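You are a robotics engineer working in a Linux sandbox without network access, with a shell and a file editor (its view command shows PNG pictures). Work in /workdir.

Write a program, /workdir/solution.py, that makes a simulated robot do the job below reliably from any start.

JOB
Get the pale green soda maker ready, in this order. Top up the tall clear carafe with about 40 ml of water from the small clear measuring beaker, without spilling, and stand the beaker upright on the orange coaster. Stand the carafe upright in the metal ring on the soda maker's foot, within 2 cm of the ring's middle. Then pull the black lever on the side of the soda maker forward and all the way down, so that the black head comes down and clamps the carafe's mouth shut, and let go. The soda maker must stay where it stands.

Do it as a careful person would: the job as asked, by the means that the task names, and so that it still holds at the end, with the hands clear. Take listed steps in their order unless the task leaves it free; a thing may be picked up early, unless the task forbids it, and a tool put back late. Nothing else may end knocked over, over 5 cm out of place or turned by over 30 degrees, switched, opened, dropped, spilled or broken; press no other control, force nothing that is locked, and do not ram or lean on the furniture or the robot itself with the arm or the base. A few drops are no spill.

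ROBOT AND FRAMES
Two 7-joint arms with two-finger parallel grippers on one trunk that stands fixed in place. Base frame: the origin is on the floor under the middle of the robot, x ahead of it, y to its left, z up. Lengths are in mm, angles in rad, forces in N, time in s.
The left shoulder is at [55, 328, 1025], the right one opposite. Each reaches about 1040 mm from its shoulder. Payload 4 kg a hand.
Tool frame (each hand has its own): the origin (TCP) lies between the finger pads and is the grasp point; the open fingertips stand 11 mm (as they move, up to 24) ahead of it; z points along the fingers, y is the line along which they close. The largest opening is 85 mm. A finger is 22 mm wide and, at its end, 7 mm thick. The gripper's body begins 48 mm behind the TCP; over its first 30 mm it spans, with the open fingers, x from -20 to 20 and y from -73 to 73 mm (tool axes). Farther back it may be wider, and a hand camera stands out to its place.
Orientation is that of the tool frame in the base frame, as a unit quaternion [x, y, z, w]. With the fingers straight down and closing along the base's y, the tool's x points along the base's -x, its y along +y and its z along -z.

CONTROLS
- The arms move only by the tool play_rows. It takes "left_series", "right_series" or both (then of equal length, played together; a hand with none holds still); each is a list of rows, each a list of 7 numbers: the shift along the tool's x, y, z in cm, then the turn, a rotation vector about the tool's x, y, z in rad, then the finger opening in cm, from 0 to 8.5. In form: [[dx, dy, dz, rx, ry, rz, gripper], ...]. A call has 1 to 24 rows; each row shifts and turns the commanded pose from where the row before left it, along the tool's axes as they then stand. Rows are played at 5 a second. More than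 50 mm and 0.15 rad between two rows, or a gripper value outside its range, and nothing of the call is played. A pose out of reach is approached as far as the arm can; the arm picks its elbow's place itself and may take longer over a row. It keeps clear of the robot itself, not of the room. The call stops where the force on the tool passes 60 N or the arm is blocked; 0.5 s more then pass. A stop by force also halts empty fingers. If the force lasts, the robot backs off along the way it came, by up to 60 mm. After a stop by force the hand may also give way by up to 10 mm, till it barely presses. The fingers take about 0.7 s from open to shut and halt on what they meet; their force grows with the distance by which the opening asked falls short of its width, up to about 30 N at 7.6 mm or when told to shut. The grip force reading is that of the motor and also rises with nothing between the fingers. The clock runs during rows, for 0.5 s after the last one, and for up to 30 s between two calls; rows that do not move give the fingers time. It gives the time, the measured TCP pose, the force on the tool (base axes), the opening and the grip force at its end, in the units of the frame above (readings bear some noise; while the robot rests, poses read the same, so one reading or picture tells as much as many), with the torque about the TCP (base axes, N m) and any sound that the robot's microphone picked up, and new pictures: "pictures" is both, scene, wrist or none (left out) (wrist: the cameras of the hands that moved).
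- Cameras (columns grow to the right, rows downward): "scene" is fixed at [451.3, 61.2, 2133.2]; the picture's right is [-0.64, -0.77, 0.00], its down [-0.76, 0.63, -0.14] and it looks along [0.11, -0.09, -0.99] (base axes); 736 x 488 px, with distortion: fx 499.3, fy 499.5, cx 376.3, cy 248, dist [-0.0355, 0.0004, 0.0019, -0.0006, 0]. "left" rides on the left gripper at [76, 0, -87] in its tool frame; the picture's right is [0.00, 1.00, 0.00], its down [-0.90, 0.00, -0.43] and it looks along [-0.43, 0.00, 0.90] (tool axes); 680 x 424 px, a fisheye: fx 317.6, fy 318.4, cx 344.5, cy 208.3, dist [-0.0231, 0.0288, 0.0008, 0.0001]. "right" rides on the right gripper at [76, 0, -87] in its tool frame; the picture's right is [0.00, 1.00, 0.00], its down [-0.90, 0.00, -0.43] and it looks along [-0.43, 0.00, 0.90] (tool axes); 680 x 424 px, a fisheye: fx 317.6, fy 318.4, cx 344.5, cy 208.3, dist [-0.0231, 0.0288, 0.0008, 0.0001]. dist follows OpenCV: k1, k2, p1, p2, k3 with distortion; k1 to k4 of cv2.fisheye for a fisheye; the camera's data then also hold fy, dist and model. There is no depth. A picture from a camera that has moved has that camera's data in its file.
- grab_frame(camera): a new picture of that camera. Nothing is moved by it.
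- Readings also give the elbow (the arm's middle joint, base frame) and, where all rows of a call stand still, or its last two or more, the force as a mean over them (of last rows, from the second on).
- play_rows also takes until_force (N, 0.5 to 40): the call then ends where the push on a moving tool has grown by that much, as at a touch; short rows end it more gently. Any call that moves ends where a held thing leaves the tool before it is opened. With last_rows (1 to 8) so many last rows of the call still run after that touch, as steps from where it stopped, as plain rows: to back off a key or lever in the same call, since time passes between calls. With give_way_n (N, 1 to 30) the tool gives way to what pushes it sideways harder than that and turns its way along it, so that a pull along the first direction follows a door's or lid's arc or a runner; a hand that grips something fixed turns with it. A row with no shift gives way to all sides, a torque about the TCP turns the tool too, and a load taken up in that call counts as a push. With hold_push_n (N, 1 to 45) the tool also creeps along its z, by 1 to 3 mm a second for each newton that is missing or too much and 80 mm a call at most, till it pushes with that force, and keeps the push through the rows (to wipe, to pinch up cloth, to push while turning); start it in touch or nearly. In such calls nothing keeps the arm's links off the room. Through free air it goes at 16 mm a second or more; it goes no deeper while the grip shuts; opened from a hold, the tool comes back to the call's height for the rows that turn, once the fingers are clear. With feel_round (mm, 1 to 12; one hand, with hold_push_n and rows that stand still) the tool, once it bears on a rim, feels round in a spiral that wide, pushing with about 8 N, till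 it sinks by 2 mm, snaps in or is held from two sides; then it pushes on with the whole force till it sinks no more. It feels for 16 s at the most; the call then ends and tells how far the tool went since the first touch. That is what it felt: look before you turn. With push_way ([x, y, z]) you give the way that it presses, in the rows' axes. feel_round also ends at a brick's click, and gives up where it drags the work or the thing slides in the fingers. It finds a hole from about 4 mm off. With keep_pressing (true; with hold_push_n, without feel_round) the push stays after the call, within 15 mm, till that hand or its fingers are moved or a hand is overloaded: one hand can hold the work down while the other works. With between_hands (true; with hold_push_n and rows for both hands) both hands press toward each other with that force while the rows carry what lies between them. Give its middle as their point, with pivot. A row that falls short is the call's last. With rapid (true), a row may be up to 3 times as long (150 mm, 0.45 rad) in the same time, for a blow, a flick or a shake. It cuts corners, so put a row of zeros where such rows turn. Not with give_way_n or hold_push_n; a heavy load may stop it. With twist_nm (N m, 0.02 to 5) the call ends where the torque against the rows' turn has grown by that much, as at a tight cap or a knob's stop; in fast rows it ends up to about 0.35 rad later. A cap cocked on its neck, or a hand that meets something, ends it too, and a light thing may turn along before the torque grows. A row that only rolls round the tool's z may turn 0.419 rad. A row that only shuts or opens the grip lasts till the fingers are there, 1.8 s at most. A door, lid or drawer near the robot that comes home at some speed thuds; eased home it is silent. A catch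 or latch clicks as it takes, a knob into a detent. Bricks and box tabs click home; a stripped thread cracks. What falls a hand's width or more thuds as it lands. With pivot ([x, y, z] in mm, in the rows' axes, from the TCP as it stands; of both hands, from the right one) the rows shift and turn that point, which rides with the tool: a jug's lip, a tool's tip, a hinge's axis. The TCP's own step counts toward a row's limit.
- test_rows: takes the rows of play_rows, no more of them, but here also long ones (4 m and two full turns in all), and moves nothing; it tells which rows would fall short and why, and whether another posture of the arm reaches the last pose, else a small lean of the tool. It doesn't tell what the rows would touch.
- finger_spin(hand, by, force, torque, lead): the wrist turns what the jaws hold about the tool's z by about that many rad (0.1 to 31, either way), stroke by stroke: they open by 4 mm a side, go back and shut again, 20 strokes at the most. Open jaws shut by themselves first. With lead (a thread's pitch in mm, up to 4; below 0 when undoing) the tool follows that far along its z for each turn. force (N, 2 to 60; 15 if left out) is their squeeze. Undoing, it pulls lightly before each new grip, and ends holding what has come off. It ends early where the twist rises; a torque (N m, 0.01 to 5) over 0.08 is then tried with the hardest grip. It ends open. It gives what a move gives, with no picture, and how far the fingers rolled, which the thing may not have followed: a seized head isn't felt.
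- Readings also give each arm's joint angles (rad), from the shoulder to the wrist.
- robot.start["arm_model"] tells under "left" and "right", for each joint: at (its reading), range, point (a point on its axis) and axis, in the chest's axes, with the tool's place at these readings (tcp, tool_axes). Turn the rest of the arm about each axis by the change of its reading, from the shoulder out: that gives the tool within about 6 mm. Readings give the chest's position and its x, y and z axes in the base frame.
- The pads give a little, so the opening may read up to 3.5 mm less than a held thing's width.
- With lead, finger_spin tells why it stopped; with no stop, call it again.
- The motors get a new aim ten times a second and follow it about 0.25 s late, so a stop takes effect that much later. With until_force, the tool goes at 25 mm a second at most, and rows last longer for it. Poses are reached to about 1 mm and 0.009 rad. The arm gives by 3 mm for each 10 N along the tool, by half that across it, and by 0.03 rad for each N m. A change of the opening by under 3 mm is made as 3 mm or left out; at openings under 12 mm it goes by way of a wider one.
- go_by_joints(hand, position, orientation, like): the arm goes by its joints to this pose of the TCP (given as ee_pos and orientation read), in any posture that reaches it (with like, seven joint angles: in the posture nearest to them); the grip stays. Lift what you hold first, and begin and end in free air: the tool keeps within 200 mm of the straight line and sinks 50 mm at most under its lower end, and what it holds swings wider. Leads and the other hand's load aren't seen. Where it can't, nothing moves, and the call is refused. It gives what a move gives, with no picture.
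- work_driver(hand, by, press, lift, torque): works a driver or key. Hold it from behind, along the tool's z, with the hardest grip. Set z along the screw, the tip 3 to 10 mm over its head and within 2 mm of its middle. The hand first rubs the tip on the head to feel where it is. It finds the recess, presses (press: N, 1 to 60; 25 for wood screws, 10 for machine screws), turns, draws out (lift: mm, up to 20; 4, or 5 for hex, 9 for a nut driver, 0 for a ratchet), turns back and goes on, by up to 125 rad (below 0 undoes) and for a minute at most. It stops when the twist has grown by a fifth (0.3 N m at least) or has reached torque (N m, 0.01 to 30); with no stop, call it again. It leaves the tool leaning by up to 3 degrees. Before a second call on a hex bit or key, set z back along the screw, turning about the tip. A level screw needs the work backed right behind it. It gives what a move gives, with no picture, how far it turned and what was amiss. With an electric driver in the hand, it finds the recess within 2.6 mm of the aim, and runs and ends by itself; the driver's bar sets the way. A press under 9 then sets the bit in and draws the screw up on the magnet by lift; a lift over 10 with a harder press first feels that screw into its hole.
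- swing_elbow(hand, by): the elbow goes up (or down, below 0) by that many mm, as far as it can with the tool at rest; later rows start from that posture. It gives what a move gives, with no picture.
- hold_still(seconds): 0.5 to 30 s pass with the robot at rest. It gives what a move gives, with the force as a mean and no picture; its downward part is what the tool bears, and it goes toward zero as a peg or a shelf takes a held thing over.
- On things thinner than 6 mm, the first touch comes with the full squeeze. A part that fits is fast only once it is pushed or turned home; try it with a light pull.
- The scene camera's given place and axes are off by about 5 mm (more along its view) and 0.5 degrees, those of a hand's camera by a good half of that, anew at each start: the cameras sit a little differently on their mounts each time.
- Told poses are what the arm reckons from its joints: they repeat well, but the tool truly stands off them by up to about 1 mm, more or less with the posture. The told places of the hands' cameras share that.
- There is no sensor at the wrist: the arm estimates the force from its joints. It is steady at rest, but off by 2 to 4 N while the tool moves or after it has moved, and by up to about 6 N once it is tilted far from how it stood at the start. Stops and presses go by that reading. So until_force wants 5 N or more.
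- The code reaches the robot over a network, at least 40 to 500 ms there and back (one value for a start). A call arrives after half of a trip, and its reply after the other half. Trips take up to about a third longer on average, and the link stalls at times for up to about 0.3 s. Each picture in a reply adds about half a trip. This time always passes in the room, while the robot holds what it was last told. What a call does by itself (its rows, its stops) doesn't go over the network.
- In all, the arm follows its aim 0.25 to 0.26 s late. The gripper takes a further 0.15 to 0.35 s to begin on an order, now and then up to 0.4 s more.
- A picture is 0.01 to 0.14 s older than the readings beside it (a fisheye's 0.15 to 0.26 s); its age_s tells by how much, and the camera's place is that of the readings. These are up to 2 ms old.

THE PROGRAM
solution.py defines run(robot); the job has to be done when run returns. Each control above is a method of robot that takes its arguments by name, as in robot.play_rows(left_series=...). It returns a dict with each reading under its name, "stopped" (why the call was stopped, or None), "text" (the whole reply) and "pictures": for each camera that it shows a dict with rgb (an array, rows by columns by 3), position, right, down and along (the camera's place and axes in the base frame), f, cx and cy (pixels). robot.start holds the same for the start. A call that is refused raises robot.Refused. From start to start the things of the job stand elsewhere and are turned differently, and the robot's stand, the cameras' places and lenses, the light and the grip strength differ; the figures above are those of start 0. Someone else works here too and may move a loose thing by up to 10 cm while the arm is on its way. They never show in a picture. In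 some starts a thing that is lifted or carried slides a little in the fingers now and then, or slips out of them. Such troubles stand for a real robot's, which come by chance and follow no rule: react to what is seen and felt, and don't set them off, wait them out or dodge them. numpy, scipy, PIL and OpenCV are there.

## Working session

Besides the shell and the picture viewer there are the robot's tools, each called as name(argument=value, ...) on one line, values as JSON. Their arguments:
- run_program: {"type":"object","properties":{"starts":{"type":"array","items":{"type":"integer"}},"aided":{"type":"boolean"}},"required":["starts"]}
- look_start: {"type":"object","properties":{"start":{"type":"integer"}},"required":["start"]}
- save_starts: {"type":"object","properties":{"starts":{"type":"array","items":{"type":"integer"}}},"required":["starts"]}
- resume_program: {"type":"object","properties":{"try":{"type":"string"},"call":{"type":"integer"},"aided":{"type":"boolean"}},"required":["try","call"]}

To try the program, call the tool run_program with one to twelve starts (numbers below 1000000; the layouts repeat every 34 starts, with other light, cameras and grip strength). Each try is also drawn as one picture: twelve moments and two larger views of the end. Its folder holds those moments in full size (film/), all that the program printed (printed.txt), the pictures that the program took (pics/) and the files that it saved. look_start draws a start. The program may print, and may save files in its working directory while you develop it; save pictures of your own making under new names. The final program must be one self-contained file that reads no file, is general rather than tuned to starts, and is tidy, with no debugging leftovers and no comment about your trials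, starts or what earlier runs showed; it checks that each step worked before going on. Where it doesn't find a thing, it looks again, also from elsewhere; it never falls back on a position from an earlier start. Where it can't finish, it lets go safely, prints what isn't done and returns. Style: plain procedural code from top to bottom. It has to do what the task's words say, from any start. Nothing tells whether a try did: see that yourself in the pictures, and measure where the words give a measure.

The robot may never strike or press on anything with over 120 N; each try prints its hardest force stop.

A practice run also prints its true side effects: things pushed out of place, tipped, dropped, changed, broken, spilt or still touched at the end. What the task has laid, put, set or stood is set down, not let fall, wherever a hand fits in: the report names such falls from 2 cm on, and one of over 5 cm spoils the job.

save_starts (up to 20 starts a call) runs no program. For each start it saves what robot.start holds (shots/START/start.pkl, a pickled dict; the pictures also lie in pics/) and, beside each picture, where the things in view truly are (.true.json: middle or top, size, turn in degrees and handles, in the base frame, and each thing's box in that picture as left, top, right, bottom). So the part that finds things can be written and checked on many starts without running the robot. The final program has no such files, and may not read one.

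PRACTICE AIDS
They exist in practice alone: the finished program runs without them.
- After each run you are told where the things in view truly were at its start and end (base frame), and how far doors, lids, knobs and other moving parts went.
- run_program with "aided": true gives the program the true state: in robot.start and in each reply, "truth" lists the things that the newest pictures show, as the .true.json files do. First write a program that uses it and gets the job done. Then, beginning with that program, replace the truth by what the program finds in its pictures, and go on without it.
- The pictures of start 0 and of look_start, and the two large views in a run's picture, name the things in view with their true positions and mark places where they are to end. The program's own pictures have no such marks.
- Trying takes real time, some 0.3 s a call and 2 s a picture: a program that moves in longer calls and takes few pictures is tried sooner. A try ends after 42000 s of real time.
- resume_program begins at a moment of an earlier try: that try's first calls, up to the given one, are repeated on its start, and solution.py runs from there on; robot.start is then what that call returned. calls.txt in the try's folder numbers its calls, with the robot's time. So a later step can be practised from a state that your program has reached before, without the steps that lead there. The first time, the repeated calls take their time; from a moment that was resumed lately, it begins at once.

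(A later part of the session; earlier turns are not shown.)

```bash
cd /workdir && export OMP_NUM_THREADS=1 OPENBLAS_NUM_THREADS=1 && cat vt.py && cat src/p3_steps.py
```

```text
"""Helpers for offline vision tests."""
import rv, numpy as np, cv2, time, glob, sys
from mont import mont
from types import SimpleNamespace
_text = ''.join(open('/workdir/src/' + f).read() for f in ('p1_motion.py', 'p2_vision.py', 'p3_steps.py'))
open('/tmp/sol_vt.py', 'w').write(_text)
exec(compile(_text, '/tmp/sol_vt.py', 'exec'))
S.L = 20; S.dbg = None
log = lambda *a: None
S.front = 300
NAMES = {'beaker': 'small measuring beaker', 'carafe': 'soda carafe', 'coaster': 'cork coaster', 'maker': 'soda maker stand'}
AIDED = [(9, 2), (9, 5), (9, 8)] + [(10, s) for s in (0, 3, 4, 7, 12, 14, 16, 18, 23, 24)]
def true_pose(T, name):
    t = T[NAMES[name]]
    if name == 'maker': return standing(*t['top'][:2], (t['yaw'] + 90) * DEG)
    yaw = t['yaw'] * DEG * (name == 'beaker'); c = np.array(t['centre']) + 19.5 * heading(yaw) * (name == 'beaker')
    return standing(c[0], c[1], yaw, t['foot_top_z'][0])
def load(run, start, keep=lambda p: True):
    C = rv.calls(run, start); S.robot = SimpleNamespace(start=C[0]['reply']); S.now = {}; T = {}; out = []
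    S.mount = {c: np.zeros(6) for c in ('left', 'right', 'scene')}; S.held = None
    P = rv.pictures(run, start)
    for c in C:
        S.now.update(c['reply']); T.update({t['name']: t for t in c['reply'].get('truth') or []})
        for p in P:
            if p['n'] == c['n'] and keep(p):
                v = view_of(p['cam'], rv.rgb(p)); v.n, v.stack, v.call, v.T, v.left = c['n'], c['stack'], c, dict(T), tool('left')
                v.truth = {n: true_pose(T, n) for n in NAMES if NAMES[n] in T}; out.append(v)
    return out
def draw(view, parts, centre=None, half=(110, 80), s=2, g=0.7, mask=False, text=''):
    im = (255 * (view.rgb[..., ::-1] / 255.) ** g).astype(np.uint8)
    if mask: im[~view.clear] = im[~view.clear] // 2 + np.uint8([80, 0, 0])
    if centre is None: o = np.zeros(2)
    else:
        u = np.rint(project(view, np.array(centre, float))); o = u - half; im = cv2.getRectSubPix(im, (2 * half[0] + 1, 2 * half[1] + 1), tuple(u))
    im = cv2.resize(im, None, fx=s, fy=s, interpolation=cv2.INTER_CUBIC)
    for k, (pieces, pose) in enumerate(parts):
        for u in trace(view, pieces, pose)[0]:
            cv2.circle(im, tuple(np.rint(((u - o + .5) * s - .5) * 8).astype(int).tolist()), 6, [(0, 255, 0), (255, 0, 255), (255, 255, 0)][k % 3], -1, cv2.LINE_AA, 3)
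    return rv.label(im, '%s %s' % (view.n, text))
def off(a, b): return np.round([*(a[:2, 3] - b[:2, 3]), (azimuth_of(a[:3, 0]) - azimuth_of(b[:3, 0]) + np.pi) % (2 * np.pi) / DEG - 180], 1).tolist()
def calibrate_true(V, names=NAMES):
    def scene(c):
        out = []
        for v in V:
            v.pose = v.told @ nudge(c[:6] if v.camera == 'left' else c[6:])
            out += [(v, outline(n), v.truth[n]) for n in names]
        return out
    c = settle(scene, [3, 3, 3, .005, .005, .005] * 2); scene(c); S.mount['left'], S.mount['right'] = c[:6], c[6:]
    return c
def rectv(v,pose,ex,ey,o,xr,yr,s=5,edges=False):
    xs=np.arange(xr[0],xr[1],1/s); ys=np.arange(yr[1],yr[0],-1/s)
    P=carry(pose,np.array(o,float)+xs[None,:,None]*np.array(ex)+ys[:,None,None]*np.array(ey))
    return sample(np.linalg.norm(v.edges,axis=2).astype(np.float32) if edges else v.rgb[...,::-1].copy(),project(v,P))
def grid(im,xr,yr,s=5):
    im=np.ascontiguousarray(im.clip(0,255).astype(np.uint8))
    if im.ndim==2: im=cv2.cvtColor(im,cv2.COLOR_GRAY2BGR)
    for x in range(xr[0],xr[1],10):
        cv2.putText(im,str(x),((x-xr[0])*s-8,im.shape[0]-4),0,0.35,(0,255,255),1)
        for y in range(yr[0],yr[1],10): cv2.circle(im,((x-xr[0])*s,(yr[1]-y)*s),1,(0,255,255),-1)
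    for y in range(yr[0],yr[1],10): cv2.putText(im,str(y),(0,(yr[1]-y)*s+4),0,0.35,(0,255,255),1)
    return im
def prepared(run, start, keep):
    V=load(run,start,lambda p:p['cam']!='scene' and ('survey' in p['stack'] or keep(p))); H=[v for v in V if 'survey' in v.stack]; T=H[-1].truth or [c['at'] for c in rv.calls(run,start) if len(c['at'])==4][0]
    for cam in('left','right'): find_mount([v for v in H if v.camera==cam])
    S.at={n:T[n] for n in NAMES}; calibrate(H)
    for v in V: v.pose=v.told@nudge(S.mount[v.camera])
    return H,[v for v in V if 'survey' not in v.stack]
import os, pickle
def surveyed(run, start):
    """Views of the first survey, calibrated, with S.at set (cached)."""
    C=rv.calls(run,start); n1=[c['n'] for c in C if 'top_up' in c['stack']][0]
    V=load(run,start,lambda p:p['n']<n1 and ('survey' in p['stack'] or p['cam']=='scene')); H=[v for v in V if v.camera!='scene']
    f='/tmp/cal_%d_%d.pkl'%(run,start)
    if not os.path.exists(f):
        for cam in('left','right'): find_mount([v for v in V if v.camera==cam])
        S.at=dict(C[n1]['at']); calibrate(H); pickle.dump((S.mount,S.at),open(f,'wb'))
    S.mount,S.at=pickle.load(open(f,'rb'))
    for v in V: v.pose=v.told@nudge(S.mount[v.camera])
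    return V
def map_picture(full,text=''):
    top=(full[...,:48]*np.arange(1,49)).max(2); im=cv2.applyColorMap(np.uint8(top*5.3),cv2.COLORMAP_TURBO); im[top==0]=0
    im=cv2.resize(im,None,fx=5,fy=5,interpolation=cv2.INTER_NEAREST); sx,sy=S.at['maker'][:2,3]
    P=lambda x,y:(int((y+755)*.5),int((x+155)*.5))
    for x,y,r in ((-185,-110,45),(-185,-45,20),(-140,380,85),(55,-310,85),(-175,-310,75),(107,0,44)): cv2.circle(im,P(sx+x,sy+y),int(r*.5),(255,255,255))
    cv2.rectangle(im,P(sx-400,sy-455),P(sx+300,sy-900),(255,255,255)); cv2.rectangle(im,P(sx-52,sy+277),P(sx+300,sy+490),(255,255,255))
    for n in NAMES: cv2.circle(im,P(*S.at[n][:2,3]),int(SOLIDS[n][0][2]*.5),(0,255,0))
    c=P(sx,sy); im=np.pad(im,((199,199),(199,199),(0,0)))[c[1]+199-230:c[1]+199+130,c[0]+199-300:c[0]+199+290]
    return rv.label(np.ascontiguousarray(im[::-1,::-1]),text)
def state(run, start, n):
    """S as it was after call n (map from the first survey)."""
    f='/tmp/map_%d_%d.pkl'%(run,start); V=surveyed(run,start)
    if not os.path.exists(f): map_counter(V); pickle.dump((S.map,S.counter_places,S.front),open(f,'wb'))
    S.map,S.counter_places,S.front=pickle.load(open(f,'rb')); C=rv.calls(run,start); S.now={}
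    for c in C[:n+1]: S.now.update(c['reply'])
    c=C[n+1]; S.at,S.held,S.in_hand=dict(c['at']),c['held'],c['in_hand']; S.aim={h:tool(h) for h in('left','right')}; S.watched=set(SOLIDS)
    return C


# ---------------------------------------------------------------- taking and setting down

def clear_ways(hand, ways, body, without=()):
    """The numbers of those ways, lists of tool poses, that are clear and in reach.

    The roomiest come first, and of about equally roomy ones the earliest.
    """
    rooms = [room([way[0]] + [pose for a, b in zip(way, way[1:]) for pose in steps(a, b, 25, 0.25)], body, without)
             for way in ways]
    for number in np.argsort(np.linspace(0, 100, len(ways)) ** 0.5 - np.minimum(rooms, 20)):
        if rooms[number] > LEAST_ROOM and reaches(hand, ways[number]):
            yield number


def best_way(hand, ways, body, without=()):
    return next((ways[number] for number in clear_ways(hand, ways, body, without)), None)


def needed(way):
    if way is None:
        raise NoRoom('there is no room for the hand')
    return way


def watch(target, avoid):
    """Takes the right camera to where it looks down at a point and keeps clear of the left hand."""
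    eyes = [target + heading(azimuth * DEG) * reach + UP * height for height in (210, 250, 290)
            for azimuth in (-140, -150, -160) for reach in (250, 290)]
    poses = [looking(eye, target) for eye in eyes] + [PARKED]
    body = hand_points(85)
    taken = spatial.cKDTree(np.concatenate([carry(pose, body) for pose in avoid]))
    ways = [[pose] for pose in poses if taken.query(carry(pose, body))[0].min() > 45]
    travel('right', needed(best_way('right', ways, body))[0])


def way_to_take(name, grips, serves, without=()):
    """The way in to the best of these grips that serves for what is to follow, or None."""
    ways = [[stood_off(S.at[name] @ grip), S.at[name] @ grip, raised(S.at[name] @ grip, 40)] for grip in grips]
    for number in clear_ways('left', ways, hand_points(OPENING[name]), [name, *without]):
        if serves(np.linalg.inv(grips[number])):
            return ways[number]
    return None


def take(name, grips, serves):
    """Looks at a thing from close by, grips it and lifts it a little."""
    way = needed(way_to_take(name, grips, serves))
    grip = np.linalg.inv(S.at[name]) @ way[1]
    set_fingers('left', min(OPENING.values()))
    travel('left', way[0])
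    set_fingers('left', OPENING[name])
    check_things(name)
    slide('left', raised(stood_off(S.at[name] @ grip), -8))
    free = slide('left', S.at[name] @ grip, 6, until_force=8)
    if not free:
        S.map[map_cells(carry(tool('left'), hand_points(OPENING[name])))] -= 25
    if not (free and 45 < set_fingers('left', 0) < 60):
        set_fingers('left', OPENING[name])
        slide('left', stood_off(S.aim['left']))
        raise Trouble(f'the {name} could not be gripped')
    S.held, S.in_hand = name, np.linalg.inv(grip)
    slide('left', raised(S.aim['left'], 25), 7)
    check_grip(look('left'))


def bring(goal):
    """Lifts what is held straight up toward the height of the goal pose, as far as there is room, and carries it there."""
    here, rise = S.aim['left'], (goal @ S.in_hand)[2, 3] - held_pose()[2, 3]
    ways = [steps(here, raised(here, share * rise), 25) for share in (0.9, 0.7, 0.5, 0.3) if share * rise > 10]
    way = best_way('left', ways, laden(S.held, S.in_hand))
    if way:
        slide('left', way[-1], 14)
    travel('left', goal)


def ways_to_put(in_hand, place, azimuths, lead, height):
    """For each azimuth of the hand, its way to stand a thing on a place: ahead and above, over it, down and away."""
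    upright = np.linalg.inv(in_hand)
    ways = []
    for azimuth in azimuths:
        down = standing(*place[:2], azimuth * DEG - azimuth_of(upright[:3, 0] + upright[:3, 2]), place[2]) @ upright
        ways.append([frame(-heading(azimuth * DEG) * lead) @ raised(down, height), raised(down, 26), down, stood_off(down)])
    return ways


def let_go(name):
    """Opens the fingers round what stands, draws the hand back and looks whether the thing has stayed."""
    if S.held:
        release()
    set_fingers('left', OPENING[name])
    slide('left', stood_off(S.aim['left']), 12)
    return check_things(name)


def lower(down):
    """Lowers what is held till it bears; tells by how much it then stands too high."""
    slide('left', raised(down, 12), 6)
    if slide('left', raised(down, -14), 3, until_force=7):
        raise Trouble(f'the {S.held} met nothing to stand on')
    return tool('left')[2, 3] - down[2, 3]


def put_aside(*wishes):
    """Stands what is held on a roomy part of the counter, where the first wish that can be met is met."""
    name, before = S.held, S.at[S.held]
    places = S.counter_places
    merit = np.minimum(distance(places + 30 * UP), 105) - 0.15 * np.linalg.norm(places - before[:3, 3], axis=1)
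    yaws = np.array([180, 0, 155, -25]) * DEG if name == 'beaker' else azimuth_of(held_pose()[:3, 0]) + np.array([0, 0.4, -0.4])
    stands = [standing(*place[:2], yaw) for place in places[np.argsort(-merit)[:50]] for yaw in yaws]
    ways = [[stood_off(down), down] for down in stands @ np.linalg.inv(S.in_hand)]
    numbers = list(clear_ways('left', ways, np.r_[laden(name, S.in_hand), hand_points(OPENING[name])]))
    if not numbers:
        raise NoRoom(f'there is no room to set the {name} down')

    def meets(wish, number):
        S.held, S.at[name] = None, stands[number]
        met = wish()
        S.held, S.at[name] = name, before
        return met

    number = next((number for wish in wishes for number in numbers if meets(wish, number)), numbers[0])
    bring(ways[number][0])
    check_grip(check_things(None))
    down = stands[number] @ np.linalg.inv(S.in_hand)
    slide('left', raised(down, 25))
    lower(down)
    let_go(name)


def back_off():
    """Takes the left hand up or back from the things, and then opens it or takes its load out of the view."""
    here, body = S.aim['left'], laden(S.held, S.in_hand) if S.held else hand_points(S.now['left_finger_gap'])
    ends = [raised(drawn_back(here, back), up) for back, up in ((0, 110), (50, 70), (0, 50), (120, 0))]
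    slide('left', (best_way('left', [steps(here, end, 25) for end in ends], body, ['beaker', 'carafe']) or [here])[-1])
    if not S.held:
        return set_fingers('left', 85)
    ways = [way[:1] for height in (160, 120) for x in (540, 480)
            for way in ways_to_put(S.in_hand, [x, 330, COUNTER], (0, -20, -40, -60), 0, height)]
    travel('left', (best_way('left', ways, body) or [S.aim['left']])[0])


# ---------------------------------------------------------------- the job

def beaker_grips(pitches):
    """Grips across the beaker's top, the squarest first; only steep fingers fit in close to spout and handle."""
    return [pointing([0, 0, BEAKER_TOP - 21], (side + offset) * DEG, pitch * DEG)
            for offset in (0, 14, -14, 28, -28, 40, -40, 52, -52) for pitch in pitches for side in (180, 0)
            if abs(offset) < 30 or abs(pitch - 90) < 15]


def carafe_grips():
    return [pointing([0, 0, NECK], azimuth * DEG - azimuth_of(S.at['carafe'][:3, 0]), 8 * DEG)
            for azimuth in (-20, -35, -5, -50, -65, 10, -80, -95)]


def pouring(in_hand, style, tilt, above=0.0):
    """The tool pose that holds the tilted beaker with its spout just over the carafe's mouth.

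    The style is the azimuth of the stream and the least height of the spout over the mouth.
    """
    azimuth, least = style
    height = CARAFE_TOP + max(least, (21 * np.cos(tilt) - 1) / np.sin(tilt)) + above
    lip = S.at['carafe'][:3, 3] + height * UP - 8 * heading(azimuth)
    beaker = frame(lip, turn(azimuth * UP) @ turn([0, tilt, 0])) @ frame([-SPOUT, 0, -BEAKER_TOP])
    return beaker @ np.linalg.inv(in_hand)


def way_to_pour(in_hand, style):
    return [pouring(in_hand, style, READY_TILT, 40)] + [pouring(in_hand, style, tilt * DEG) for tilt in (30, 45, 60, 80)]


def pouring_style(in_hand):
    """The best style of pouring with this grip, or None."""
    toward_arm = azimuth_of(forward('left', joints('left'))[1][1] - S.at['carafe'][:3, 3])
    beaker = solid_points('beaker')
    body = np.r_[hand_points(54), carry(in_hand, beaker[beaker[:, 0] < -10])]
    for least in (13, 22):
        styles = [(toward_arm + offset * DEG, least) for offset in (0, -15, 15, -30, 30, -45, 45, -60, -75)]
        for number in clear_ways('left', [way_to_pour(in_hand, style) for style in styles], body, ['beaker']):
            return styles[number]
    return None


def take_beaker(grips, serves):
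    """Takes the beaker in a grip that serves, setting it and the carafe aside in turn till there is such a grip."""
    any_grip = beaker_grips([90, 78, 102, 60])

    def ready():
        return way_to_take('beaker', grips, serves) is not None

    def movable():
        return serves(np.linalg.inv(grips[0])) and way_to_take('beaker', any_grip, np.any) is not None

    if S.held == 'beaker' and serves(S.in_hand):
        return
    for _ in range(4):
        moved = S.held
        if S.held:
            put_aside(ready, movable)
        if ready():
            return take('beaker', grips, serves)
        if moved != 'beaker' and movable():
            take('beaker', any_grip, np.any)
        else:
            needed(way_to_take('beaker', any_grip, np.any, ['carafe']))
            take('carafe', carafe_grips(), np.any)
    raise NoRoom('there is no room to take the beaker')


def gauge():
    """Holds the beaker upright before the right camera, with the fingers to the sides, and reads its water's height."""
    eye, place = np.array([340.0, 70, 1225]), np.array([470.0, 210, 1185])
    for attempt in range(3):
        askew = azimuth_of(S.in_hand[1]) % np.pi - np.pi / 2
        stands = [frame(place, turn([0, -lean * DEG, 0]) @ turn((yaw * DEG - askew) * UP))
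                  for lean in (0, 10) for yaw in np.roll([-135, 45, -150, 30, -120, 60], -attempt)]
        ways = [[pose, raised(pose, -30)] for pose in stands @ np.linalg.inv(S.in_hand)]
        try:
            bring(needed(best_way('left', ways, laden('beaker', S.in_hand)))[0])
        except NoRoom:
            continue
        travel('right', looking(eye, place - 55 * UP))
        views = look('left', 'right')
        check_grip(views)
        for _ in range(2):
            slide('left', raised(S.aim['left'], -15), 5)
            views += look('right')
        level = water_level(views[1:])
        log('LEVEL', level, S.dbg)
        travel('right', PARKED)
        if level:
            return level
    return 0.0


def pour(style, level):
    """Tips the beaker briskly, so that the stream holds together, just as far as leaves this level in it."""
    most = np.interp(level, *np.transpose(TILT_FOR_LEVEL))
    log('POUR', level, most)
    slide('left', pouring(S.in_hand, style, 30 * DEG), 8)
    tilts = np.r_[np.linspace(30, most, 9)[1:], [most] * 5, np.linspace(most, 30, 8)[1:]]
    play('left', [pouring(S.in_hand, style, tilt * DEG) for tilt in tilts])
    slide('left', pouring(S.in_hand, style, READY_TILT, 40), 10)


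def top_up():
    if S.poured > ENOUGH_ML:
        return
    take_beaker(beaker_grips([90, 78, 102]), lambda in_hand: pouring_style(in_hand) is not None)
    for pours in range(4):
        level = gauge()
        if S.first_level is None and level < BEAKER_FLOOR + ENOUGH_ML / ML_PER_MM:
            raise Trouble('the beaker does not show enough water')
        S.first_level = S.first_level or level
        S.poured = (S.first_level - max(level, BEAKER_FLOOR)) * ML_PER_MM
        if S.poured > ENOUGH_ML:
            return
        if pours < 3:
            check_things('carafe')
            style = needed(pouring_style(S.in_hand))
            travel('left', pouring(S.in_hand, style, READY_TILT, 40))
            check_grip(check_things('carafe'))
            pour(style, S.first_level - WANTED_ML / ML_PER_MM - 1.5 * pours)
    raise Trouble('too little water has left the beaker')


def way_to_coaster(in_hand):
    ways = [way for aside in (0, -11, 11) for way in ways_to_put(
        in_hand, S.at['coaster'][:3, 3] + [0, aside, COASTER_TOP], (0, -8, 8, -16, 16, -25, 25, -40), 55, 75)]
    body = np.r_[laden('beaker', in_hand), hand_points(OPENING['beaker'])]
    return best_way('left', ways, body, ['coaster', 'beaker'])


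def way_to_ring(in_hand):
    ways = ways_to_put(in_hand, carry(S.at['maker'], [0, 0, FOOT_TOP]), (-35, -25, -45, -15, -5), 125, 32)
    return best_way('left', ways, hand_points(85), ['carafe'])


def stand_on(base, way_to):
    """Takes what is held over its base, looks, and lowers it till it sits there."""
    check_grip(check_things(base))
    slide('left', needed(way_to(S.in_hand))[1], 10)
    for _ in range(3):
        check_grip(check_things(None))
        over, down = needed(way_to(S.in_hand))[1:3]
        slide('left', over, 5)
        height = lower(down)
        log('TOUCH', height)
        if height < 5:
            return
        slide('left', over, 6)
    raise Trouble(f'the {S.held} does not settle in its place')


def stands_on(name, base, within):
    return S.held != name and apart(S.at[name], S.at[base]) < within


def beaker_to_coaster():
    if not stands_on('beaker', 'coaster', 20):
        take_beaker(beaker_grips([44, 56, 32, 66]), lambda in_hand: way_to_coaster(in_hand) is not None)
        bring(needed(way_to_coaster(S.in_hand))[0])
        stand_on('coaster', way_to_coaster)
        let_go('beaker')
        S.watched.discard('beaker')


def leave_centred():
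    """Lets go of the carafe in the ring, and shifts it while its mouth is off the middle of the closely fitting head."""
    for last in (False, False, True):
        grip, views = S.aim['left'], let_go('carafe')
        shift = (settled(views, HEAD, S.at['maker']) - settled(views, MOUTH, S.at['carafe']))[:3, 3] * [1, 1, 0]
        log('MISS', np.round(shift[:2], 1).tolist())
        if last or np.linalg.norm(shift) < 2.2:
            return
        if slide('left', grip, 6, until_force=8) and 45 < set_fingers('left', 0) < 60:
            play('left', [frame(share * shift + height * UP) @ grip for share, height in ((0, 3), (0.8, 3), (0.8, 1), (0.8, 0))])


def carafe_to_ring():
    if not stands_on('carafe', 'maker', 8):
        if not S.held:
            take('carafe', carafe_grips(), lambda in_hand: way_to_ring(in_hand) is not None)
        way = needed(way_to_ring(S.in_hand))
        bring(way[0])
        watch(carry(S.at['maker'], [0, 0, 110]), way)
        stand_on('maker', way_to_ring)
        leave_centred()


def on_lever(angle):
    """The tool pose that pinches the lever when it has been pulled by this angle.

    The hand turns with the lever as far as the wrist allows, so that the pads do not drag on it.
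    """
    pinched = LEVER_PIVOT + turn([0, -angle, 0]) @ [0, 0, 76]
    return S.at['maker'] @ drawn_back(pointing(pinched, 0, max(20 * DEG - angle, -25 * DEG)), 4)


def clamp():
    travel('left', looking(carry(S.at['maker'], [-190, 130, 380]), carry(S.at['maker'], [0, 0, 220])))
    start = lever_angle(look('left'))
    log('LEVER', start / DEG)
    if start > LEVER_DOWN:
        return
    set_fingers('right', 36)
    travel('right', drawn_back(on_lever(start), 70))
    check_things('maker')
    if slide('right', on_lever(start), 6, until_force=10) and 8 < set_fingers('right', 0) < 20:
        play('right', [on_lever(angle) for angle in np.arange(start, LEVER_DOWN, 2.5 * DEG)])
        play('right', [on_lever(angle) for angle in LEVER_DOWN + np.arange(24) * DEG], until_force=13)
    set_fingers('right', 26)
    slide('right', drawn_back(S.aim['right'], 100), 10)
    slide('right', drawn_back(on_lever(0), 130))
    end = lever_angle(look('left'))
    log('LEVER', end / DEG)
    if end < LEVER_DOWN:
        raise Trouble('the lever is not all the way down')


def withdraw():
    travel('right', PARKED)
    travel('left', looking(*LOOKOUTS[3][1:]))


def run(robot):
    S.robot, S.now, S.held, S.at = robot, dict(robot.start), None, {}
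    S.aim = {hand: tool(hand) for hand in ('left', 'right')}
    S.opening = {'left': 85.0, 'right': 85.0}
    S.mount = {camera: np.zeros(6) for camera in ('left', 'right', 'scene')}
    S.first_view = view_of('scene', robot.start['pictures']['scene'])
    S.front, S.counter_places, S.watched = 300, [], set(SOLIDS)
    x, y, z = MAP_GRID
    set_map((x > 400) & (z < COUNTER + 200) | (x > 630) | (x > 280) & (y < -460))
    S.poured, S.first_level = 0.0, None

    job = {'top up the carafe': top_up, 'stand the beaker on the coaster': beaker_to_coaster,
           'stand the carafe in the ring': carafe_to_ring, 'pull the lever down': clamp, 'clear the hands': withdraw}
    done, margin = 0, 12
    for attempt in range(8):
        try:
            if attempt:
                back_off()
            else:
                for hand, y in (('right', -320), ('left', 320)):
                    hop(hand, posture(hand, pointing([380, y, 1200], 0, 60 * DEG)))
            survey(attempt)
            for done, step in enumerate(job.values()):
                step()
            print(f'Done: about {S.poured:.0f} ml added, beaker on the coaster, carafe clamped in the ring.')
            return
        except (Trouble, robot.Refused) as trouble:
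            print('Looking again, because', trouble)
            log('TROUBLE', trouble)
            if isinstance(trouble, NoRoom) and margin:
                S.map, margin = S.map + 4, margin - 4

    try:
        if S.held:
            put_aside()
        back_off()
    except (Trouble, robot.Refused) as trouble:
        print('While letting go:', trouble)
    print('Not done:', ', '.join(list(job)[done:]))
```

```bash
cd /workdir && cat src/p1_motion.py
```

```text
"""Tops up the carafe from the beaker, stands both in their places and clamps the soda maker.

Lengths are in mm, angles in rad, poses are 4 x 4 matrices in the base frame.
"""
from types import SimpleNamespace

import cv2
import numpy as np
from scipy import ndimage, optimize, spatial
from scipy.spatial.transform import Rotation

DEG = np.pi / 180
UP = np.array([0.0, 0.0, 1.0])
COUNTER = 910.0
SHOULDER, WRIST = np.array([55.0, 328, 1025]), 320.0
WANTED_ML, ENOUGH_ML = 40.0, 34.0

# Shapes, each in its own frame on the counter. Cylinders are (x, y, radius, bottom, top).
# The beaker's x points to its spout; the soda maker's points from the ring to the column.
BEAKER_TOP, BEAKER_FLOOR, SPOUT = 70.0, 5.0, 33.0
CARAFE_TOP, NECK = 194.0, 177.0
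COASTER_TOP, FOOT_TOP, HEAD_TRAVEL = 6.0, 16.0, 53.3
LEVER_PIVOT = np.array([15.0, -56.0, 322.0])
SOLIDS = {
    'beaker': [(0, 0, 26, 0, 70), (27, 0, 6, 58, 70), (-33, 0, 7, 12, 66), (-46, 0, 7, 12, 66), (-58, 0, 7, 12, 66)],
    'carafe': [(0, 0, 39, 0, 135), (0, 0, 34, 135, 160), (0, 0, 28.5, 160, 194)],
    'coaster': [(0, 0, 48, 0, 6)],
    'maker': [(-10, 0, 65, 0, 24), (45, 0, 63, 0, 16), (100, 0, 63, 0, 16), (107, 0, 44, 0, 352),
              (0, 0, 42, 298, 352), (40, 0, 42, 298, 352), (80, 0, 42, 298, 352), (0, 0, 33, 256, 298),
              (25, 0, 19, 352, 372), (15, -56, 11, 312, 412), (-25, -56, 11, 312, 340), (-60, -56, 15, 312, 340)],
}
# Boxes of the hand behind its fingers, in the tool frame: x from, x to, half width, z from, z to.
HAND_BOXES = [(-18, 18, 40, -100, -48), (-56, -37, 18, -120, -84), (65, 100, 15, -115, -84),
              (36, 75, 46, -168, -140)]

MAP_CORNER, MAP_CELL, MAP_SIZE = np.array([-150.0, -750, COUNTER + 5]), 10.0, (130, 150, 70)
MAP_GRID = MAP_CORNER[:, None, None, None] + MAP_CELL * np.indices(MAP_SIZE)
LEAST_ROOM = 5.0

OPENING = {'beaker': 70.0, 'carafe': 85.0}
READY_TILT, LEVER_DOWN = 24 * DEG, 80 * DEG
ML_PER_MM = 1.85
# The height of the water that stays in the beaker, and the tilt in degrees that leaves it there.
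TILT_FOR_LEVEL = [(8, 82), (13, 75.5), (16, 72), (18.7, 69), (22.3, 66), (26, 62.5), (33, 55)]

S = SimpleNamespace()
RANDOM = np.random.default_rng(0)


class Trouble(Exception):
    """A step did not work, or things are not as they were."""


class NoRoom(Trouble):
    """The map leaves the hand no room for a step."""


# ---------------------------------------------------------------- poses

def turn(vector):
    return cv2.Rodrigues(np.array(vector, float))[0]


def turn_between(a, b):
    """The rotation vector that takes pose a to pose b, in a's axes."""
    return Rotation.from_matrix(a[:3, :3].T @ b[:3, :3]).as_rotvec()


def frame(position=(0, 0, 0), rotation=np.eye(3)):
    pose = np.eye(4)
    pose[:3, :3], pose[:3, 3] = rotation, position
    return pose


def carry(pose, points):
    return np.asarray(points, float) @ pose[:3, :3].T + pose[:3, 3]


def heading(azimuth):
    return np.array([np.cos(azimuth), np.sin(azimuth), 0.0])


def azimuth_of(vector):
    return np.arctan2(vector[1], vector[0])


def standing(x, y, yaw=0.0, z=COUNTER):
    return frame([x, y, z], turn(yaw * UP))


def lean_of(pose):
    return np.arccos(min(pose[2, 2], 1.0))


def pointing(position, azimuth, pitch, roll=0.0):
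    """The tool pose with its fingers pitched down along an azimuth and its camera on top."""
    return frame(position, turn(azimuth * UP) @ turn([0, pitch + np.pi / 2, 0]) @ turn([0, 0, np.pi + roll]))


def looking(eye, target):
    """The tool pose whose camera is at eye and looks at target."""
    way = np.subtract(target, eye)
    pitch = np.arctan2(-way[2], np.hypot(way[0], way[1])) - 0.444
    return pointing(eye, azimuth_of(way), pitch) @ frame([-76, 0, 87])


def raised(pose, by):
    return frame(by * UP) @ pose


def drawn_back(pose, by):
    return pose @ frame([0, 0, -by])


def stood_off(pose):
    """The pose behind and above a grip, from where the hand comes in and to where it leaves."""
    return raised(drawn_back(pose, 42), 53)


def steps(a, b, shift, angle=0.1):
    """Evenly spaced poses after a, up to b."""
    way, spin = b[:3, 3] - a[:3, 3], turn_between(a, b)
    count = int(np.ceil(max(np.linalg.norm(way) / shift, np.linalg.norm(spin) / angle, 1e-6)))
    return [frame(a[:3, 3] + way * k / count, a[:3, :3] @ turn(spin * k / count)) for k in range(1, count + 1)]


# ---------------------------------------------------------------- the arms

def note(reply):
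    S.now.update(reply)
    return reply


def wait(seconds):
    note(S.robot.hold_still(seconds=seconds))
    check_hold()


def tool(hand):
    return frame(S.now[hand + '_ee_pos'], Rotation.from_quat(S.now[hand + '_orientation']).as_matrix())


def joints(hand):
    return np.array(S.now[hand + '_joint angles'])


def forward(hand, q):
    """The tool pose, and a point on each joint's axis with that axis, at the joint angles q."""
    model = S.robot.start['arm_model'][hand]
    rotation, shift = np.eye(3), np.array(S.robot.start['chest position'])
    points, axes = [], []
    for point, axis, change in zip(np.array(model['point']), np.array(model['axis']), q - np.array(model['at'])):
        points.append(rotation @ point + shift)
        axes.append(rotation @ axis)
        rotation = rotation @ turn(axis * change)
        shift = points[-1] - rotation @ point
    pose = frame(rotation @ model['tcp'] + shift, rotation @ np.transpose(model['tool_axes']))
    return pose, np.array(points), np.array(axes)


def posture(hand, pose, near=None):
    """Joint angles for a pose, or None: those nearest to near, or else with the elbow upright."""
    low, high = (np.array(S.robot.start['arm_model'][hand]['range']) + [0.06, -0.06]).T
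    side = 1 if hand == 'left' else -1
    wrist = carry(pose, [0, 0, -WRIST])
    inward = np.clip(-side * azimuth_of(wrist - SHOULDER * [1, side, 1]), -1.3, 1.3)
    q = np.array([inward, 0.1, 0, 1.7, 0, 0.3, 0]) if near is None else near
    for count in range(45):
        reached, points, axes = forward(hand, q)
        there = carry(reached, [0, 0, -WRIST])
        miss = np.r_[(wrist - there) / 300, reached[:3, :3] @ turn_between(reached, pose)]
        settling = near is None and count < 25
        if np.linalg.norm(miss) < 0.003 and not settling:
            return q
        jacobian = np.r_[np.cross(axes, there - points).T / 300, axes.T]
        if settling and count < 12:
            jacobian[3:, :4] = 0
        pull = settling * np.array([0, 0, 0.03, 0, 0.004, 0, 0.001])
        change = np.linalg.solve(jacobian.T @ jacobian + np.diag(pull + 0.003), jacobian.T @ miss - pull * q)
        q = q + change * 0.4 / max(np.abs(change).max(), 0.4)
        if settling and count > 8 and 2 * abs(q[4]) + abs(q[6]) > 1.5 * np.pi:
            q[4:] = q[4] - np.pi * np.sign(q[4]), -q[5], q[6] - np.pi * np.sign(q[6])
        q = np.clip(q, low, high)
    return None


def reaches(hand, poses):
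    """Whether the arm can run through these poses in rows, clear of things and with its elbow upright."""
    q = None
    for pose in poses[:1] + [pose for a, b in zip(poses, poses[1:]) for pose in steps(a, b, 30)]:
        last, q = q, posture(hand, pose, q)
        if q is None or abs(q[2]) > 0.9 or not 0.3 < q[3] < 2.42 or distance(arm_points(hand, q)[:18]).min() < 60:
            return False
        if last is not None and np.abs(q - last).max() > 0.3:
            return False
    return True


def play(hand, poses, **options):
    """Plays a row for each pose, or more for a long step; tells whether all of them ran without a stop."""
    poses = [pose for a, b in zip([S.aim[hand]] + poses, poses) for pose in steps(a, b, 45, 0.14)]
    for first in range(0, len(poses), 24):
        rows = []
        for pose in poses[first:first + 24]:
            last = S.aim[hand]
            shift = last[:3, :3].T @ (pose[:3, 3] - last[:3, 3]) / 10
            rows.append([*shift.tolist(), *turn_between(last, pose).tolist(), S.opening[hand] / 10])
            S.aim[hand] = pose
        reply = note(S.robot.play_rows(**{hand + '_series': rows}, **options))
        if reply['stopped'] or np.linalg.norm(tool(hand)[:3, 3] - S.aim[hand][:3, 3]) > 12:
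            S.aim[hand] = tool(hand)
            check_hold()
            return False
    check_hold()
    return True


def slide(hand, pose, shift=15, **options):
    """Moves the tool straight to a pose; tells whether it got there without a stop."""
    return play(hand, steps(S.aim[hand], pose, shift, 0.08), **options)


def set_fingers(hand, opening):
    """Opens or shuts the fingers and returns the gap between them."""
    S.opening[hand] = float(opening)
    play(hand, [S.aim[hand]] * 2)
    return S.now[hand + '_finger_gap']


def held_pose():
    return tool('left') @ S.in_hand


def ground(name, places):
    """The height on which a thing stands at these places."""
    base, top = {'beaker': ('coaster', COASTER_TOP), 'carafe': ('maker', FOOT_TOP)}.get(name, (name, 0))
    return COUNTER + (top and top * (np.linalg.norm(places[..., :2] - S.at[base][:2, 3], axis=-1) < 40))


def release():
    """Notes that what was held now stands under the hand, and returns its name."""
    name, pose, S.held = S.held, held_pose(), None
    S.at[name] = standing(*pose[:2, 3], azimuth_of(pose[:3, 0]), ground(name, pose[:3, 3]))
    return name


def check_hold():
    if S.held and S.now['left_finger_gap'] < 40:
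        raise Trouble(f'the {release()} slipped out of the fingers')


# ---------------------------------------------------------------- keeping clear

def box_points(x_from, x_to, y_from, y_to, z_from, z_to):
    spans = [np.linspace(a, b, int((b - a) / 14) + 2) for a, b in ((x_from, x_to), (y_from, y_to), (z_from, z_to))]
    return np.stack(np.meshgrid(*spans), -1).reshape(-1, 3)


def circle(radius, z, count=24, start=0.0, end=2 * np.pi):
    angle = start + (np.arange(count) + 0.5) / count * (end - start)
    return np.stack([radius * np.cos(angle), radius * np.sin(angle), z + 0 * angle], -1)


def hand_points(opening):
    finger = np.r_[box_points(-11, 11, opening / 2, opening / 2 + 12, -20, 19),
                   box_points(-17, 17, opening / 2 + 8, opening / 2 + 33, -40, -21),
                   box_points(-17, 17, 54, max(66, opening / 2 + 35), -84, -45)]
    wrist = [circle(38 if z > -260 else 50, z, 14) for z in range(-100, -370, -20)]
    boxes = [box_points(a, b, -half, half, c, d) for a, b, half, c, d in HAND_BOXES]
    return np.concatenate([finger, finger * [1, -1, 1], *wrist, *boxes])


def solid_points(name):
    return np.concatenate([circle(radius, z, int(radius / 2) + 3) + [x, y, 0] for x, y, radius, bottom, top in SOLIDS[name]
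                           for z in np.linspace(bottom, top, int((top - bottom) / 14) + 2)])


def laden(name, in_hand):
    """The points of the left hand with a thing in it."""
    return np.r_[hand_points(54), carry(in_hand, solid_points(name))]


def gap_to(name, pose, points):
    """How far each point is from a thing of the job."""
    x, y, radius, bottom, top = np.array(SOLIDS[name], float).T[..., None]
    px, py, pz = carry(np.linalg.inv(pose), points).T
    out, over = np.hypot(px - x, py - y) - radius, np.maximum(bottom - pz, pz - top)
    return (np.hypot(np.maximum(out, 0), np.maximum(over, 0)) + np.minimum(np.maximum(out, over), 0)).min(0)


def set_map(full):
    """Notes for each cell how far it is from the full ones and from the robot's post and head."""
    x, y, z = MAP_GRID
    full = full | (x < -15) & (abs(y) < 50) | (x < 45) & (abs(y) < 120) & (z > 1420)
    S.map = MAP_CELL * (ndimage.distance_transform_edt(~full) - (ndimage.distance_transform_edt(full) - 1).clip(0)) - 1


def map_cells(points):
    return tuple(np.clip(np.rint((points - MAP_CORNER) / MAP_CELL).astype(int), 0, np.array(MAP_SIZE) - 1).T)


def distance(points, without=()):
    """How far each point is from the things of the job and from the other things on the counter."""
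    return np.min([S.map[map_cells(points)]] + [gap_to(name, pose, points) for name, pose in S.at.items()
                                                if name not in without and name != S.held], 0)


def room(poses, body, without=()):
    """The least clearance of a body, given as points, at these poses; gives up where it is too small."""
    least = np.inf
    for pose in poses[::-1]:
        if least > LEAST_ROOM:
            least = min(least, distance(carry(pose, body), without).min())
    return least


def arm_points(hand, q):
    """Points along the middle of the upper arm, the forearm and the wrist."""
    pose, points, _ = forward(hand, q)
    corners = [points[1], points[3], points[5], carry(pose, [0, 0, -100])]
    return np.concatenate([np.linspace(a, b, 9) for a, b in zip(corners, corners[1:])])


def way_room(hand, way, body, lean_limit, needed):
    """The least clearance on a way by the joints, through these postures; gives up below needed.

    Near its ends the way may be as tight as they are.
    """
    other = 'right' if hand == 'left' else 'left'
    other_hand, other_arm = carry(tool(other), hand_points(85)[::12]), arm_points(other, joints(other))

    def placed(q):
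        pose, arm = forward(hand, q)[0], arm_points(hand, q)
        points = carry(pose, body)
        return pose, points, min(distance(points).min(), distance(arm[:18]).min() - 55, points[:, 2].min() - COUNTER,
                                 np.linalg.norm(points[::9, None] - other_hand, axis=2).min() - 30,
                                 np.linalg.norm(points[::9, None] - other_arm, axis=2).min() - 70,
                                 np.linalg.norm(arm[:, None] - other_arm, axis=2).min() - 120)

    ends = [placed(way[0]), placed(way[-1])]
    least, points = np.inf, ends[0][1]
    for a, b in zip(way, way[1:]):
        stride = 0.07 / (np.abs(b - a).max() + 1e-6)
        share, step = 0.0, stride / 5
        while share < 1 and least > needed:
            share, last = min(share + step, 1), points
            pose, points, clearance = placed(a + (b - a) * share)
            if hand == 'left' and S.held and lean_of(pose @ S.in_hand) > lean_limit:
                return -np.inf
            if all(clearance < tight - 3 + 0.1 * np.linalg.norm(points - there, axis=1).max() for _, there, tight in ends):
                least = min(least, clearance)
            step = min(stride, step * max(clearance, 10) / (np.linalg.norm(points - last, axis=1).max() + 1e-6))
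    return least


def route(hand, goal):
    """Postures that lead to the goal pose, by way of others where that gives more room or keeps a load upright."""
    start, end = joints(hand), posture(hand, goal)
    if end is None:
        raise Trouble('a pose is out of reach')
    loaded = hand == 'left' and S.held
    body = laden(S.held, S.in_hand) if loaded else hand_points(S.now[hand + '_finger_gap'])
    lean_limit = max(lean_of(goal @ S.in_hand), lean_of(held_pose()), 8 * DEG) + 2 * DEG if loaded else np.pi
    best, best_room = [end], way_room(hand, [start, end], body, lean_limit, 0)
    for count in range(500):
        if best_room > max(25 - count / 15, LEAST_ROOM):
            return best
        vias, bulge = [], (RANDOM.normal(size=3) * [1, 1, 0.5] + [-0.5, 0, 0.7]) * min(30 + count, 120)
        for share in np.linspace(0, 1, 3 + count % 4)[1:-1]:
            near = start + (end - start) * np.r_[[share] * 6, np.clip(RANDOM.normal(share, count / 400), 0, 1)]
            via = frame(bulge * np.sqrt(np.sin(share * np.pi)) + RANDOM.normal(size=3) * 15) @ forward(hand, near)[0]
            if loaded:
                via[:3, :3] = turn(np.cross((via @ S.in_hand)[:3, 2], UP) * RANDOM.uniform(0.65, 1)) @ via[:3, :3]
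            vias.append(posture(hand, via, near))
        if all(q is not None and abs(q[2]) < 0.9 for q in vias):
            least = way_room(hand, [start, *vias, end], body, lean_limit, max(best_room, 0))
            if least > best_room:
                best, best_room = vias + [end], least
    raise NoRoom('there is no clear way for the hand')


def hop(hand, q):
    """Goes by the joints to q, in halves where the tool would swing wide or the arm finds no way."""
    way = np.linspace(joints(hand), q, 9)
    places = np.array([forward(hand, part)[0][:3, 3] for part in way])
    wide = np.linalg.norm(places - np.linspace(places[0], places[-1], 9), axis=1).max()
    if wide < 130 and places[:, 2].min() > min(places[0, 2], places[-1, 2]) - 30:
        pose = forward(hand, q)[0]
        try:
            reply = note(S.robot.go_by_joints(hand=hand, position=pose[:3, 3].tolist(), like=q.tolist(),
                                              orientation=Rotation.from_matrix(pose[:3, :3]).as_quat().tolist()))
        except S.robot.Refused as refusal:
            if np.abs(q - way[0]).max() < 0.15:
                raise Trouble(f'the arm finds no way: {refusal}')
        else:
            S.aim[hand] = tool(hand) if reply['stopped'] else pose
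            check_hold()
            if reply['stopped']:
                raise Trouble('the arm was stopped on its way: ' + reply['stopped'])
            return
    hop(hand, way[4])
    hop(hand, q)


def travel(hand, goal):
    """Takes the tool through free air to the goal pose."""
    for q in route(hand, goal):
        hop(hand, q)
```

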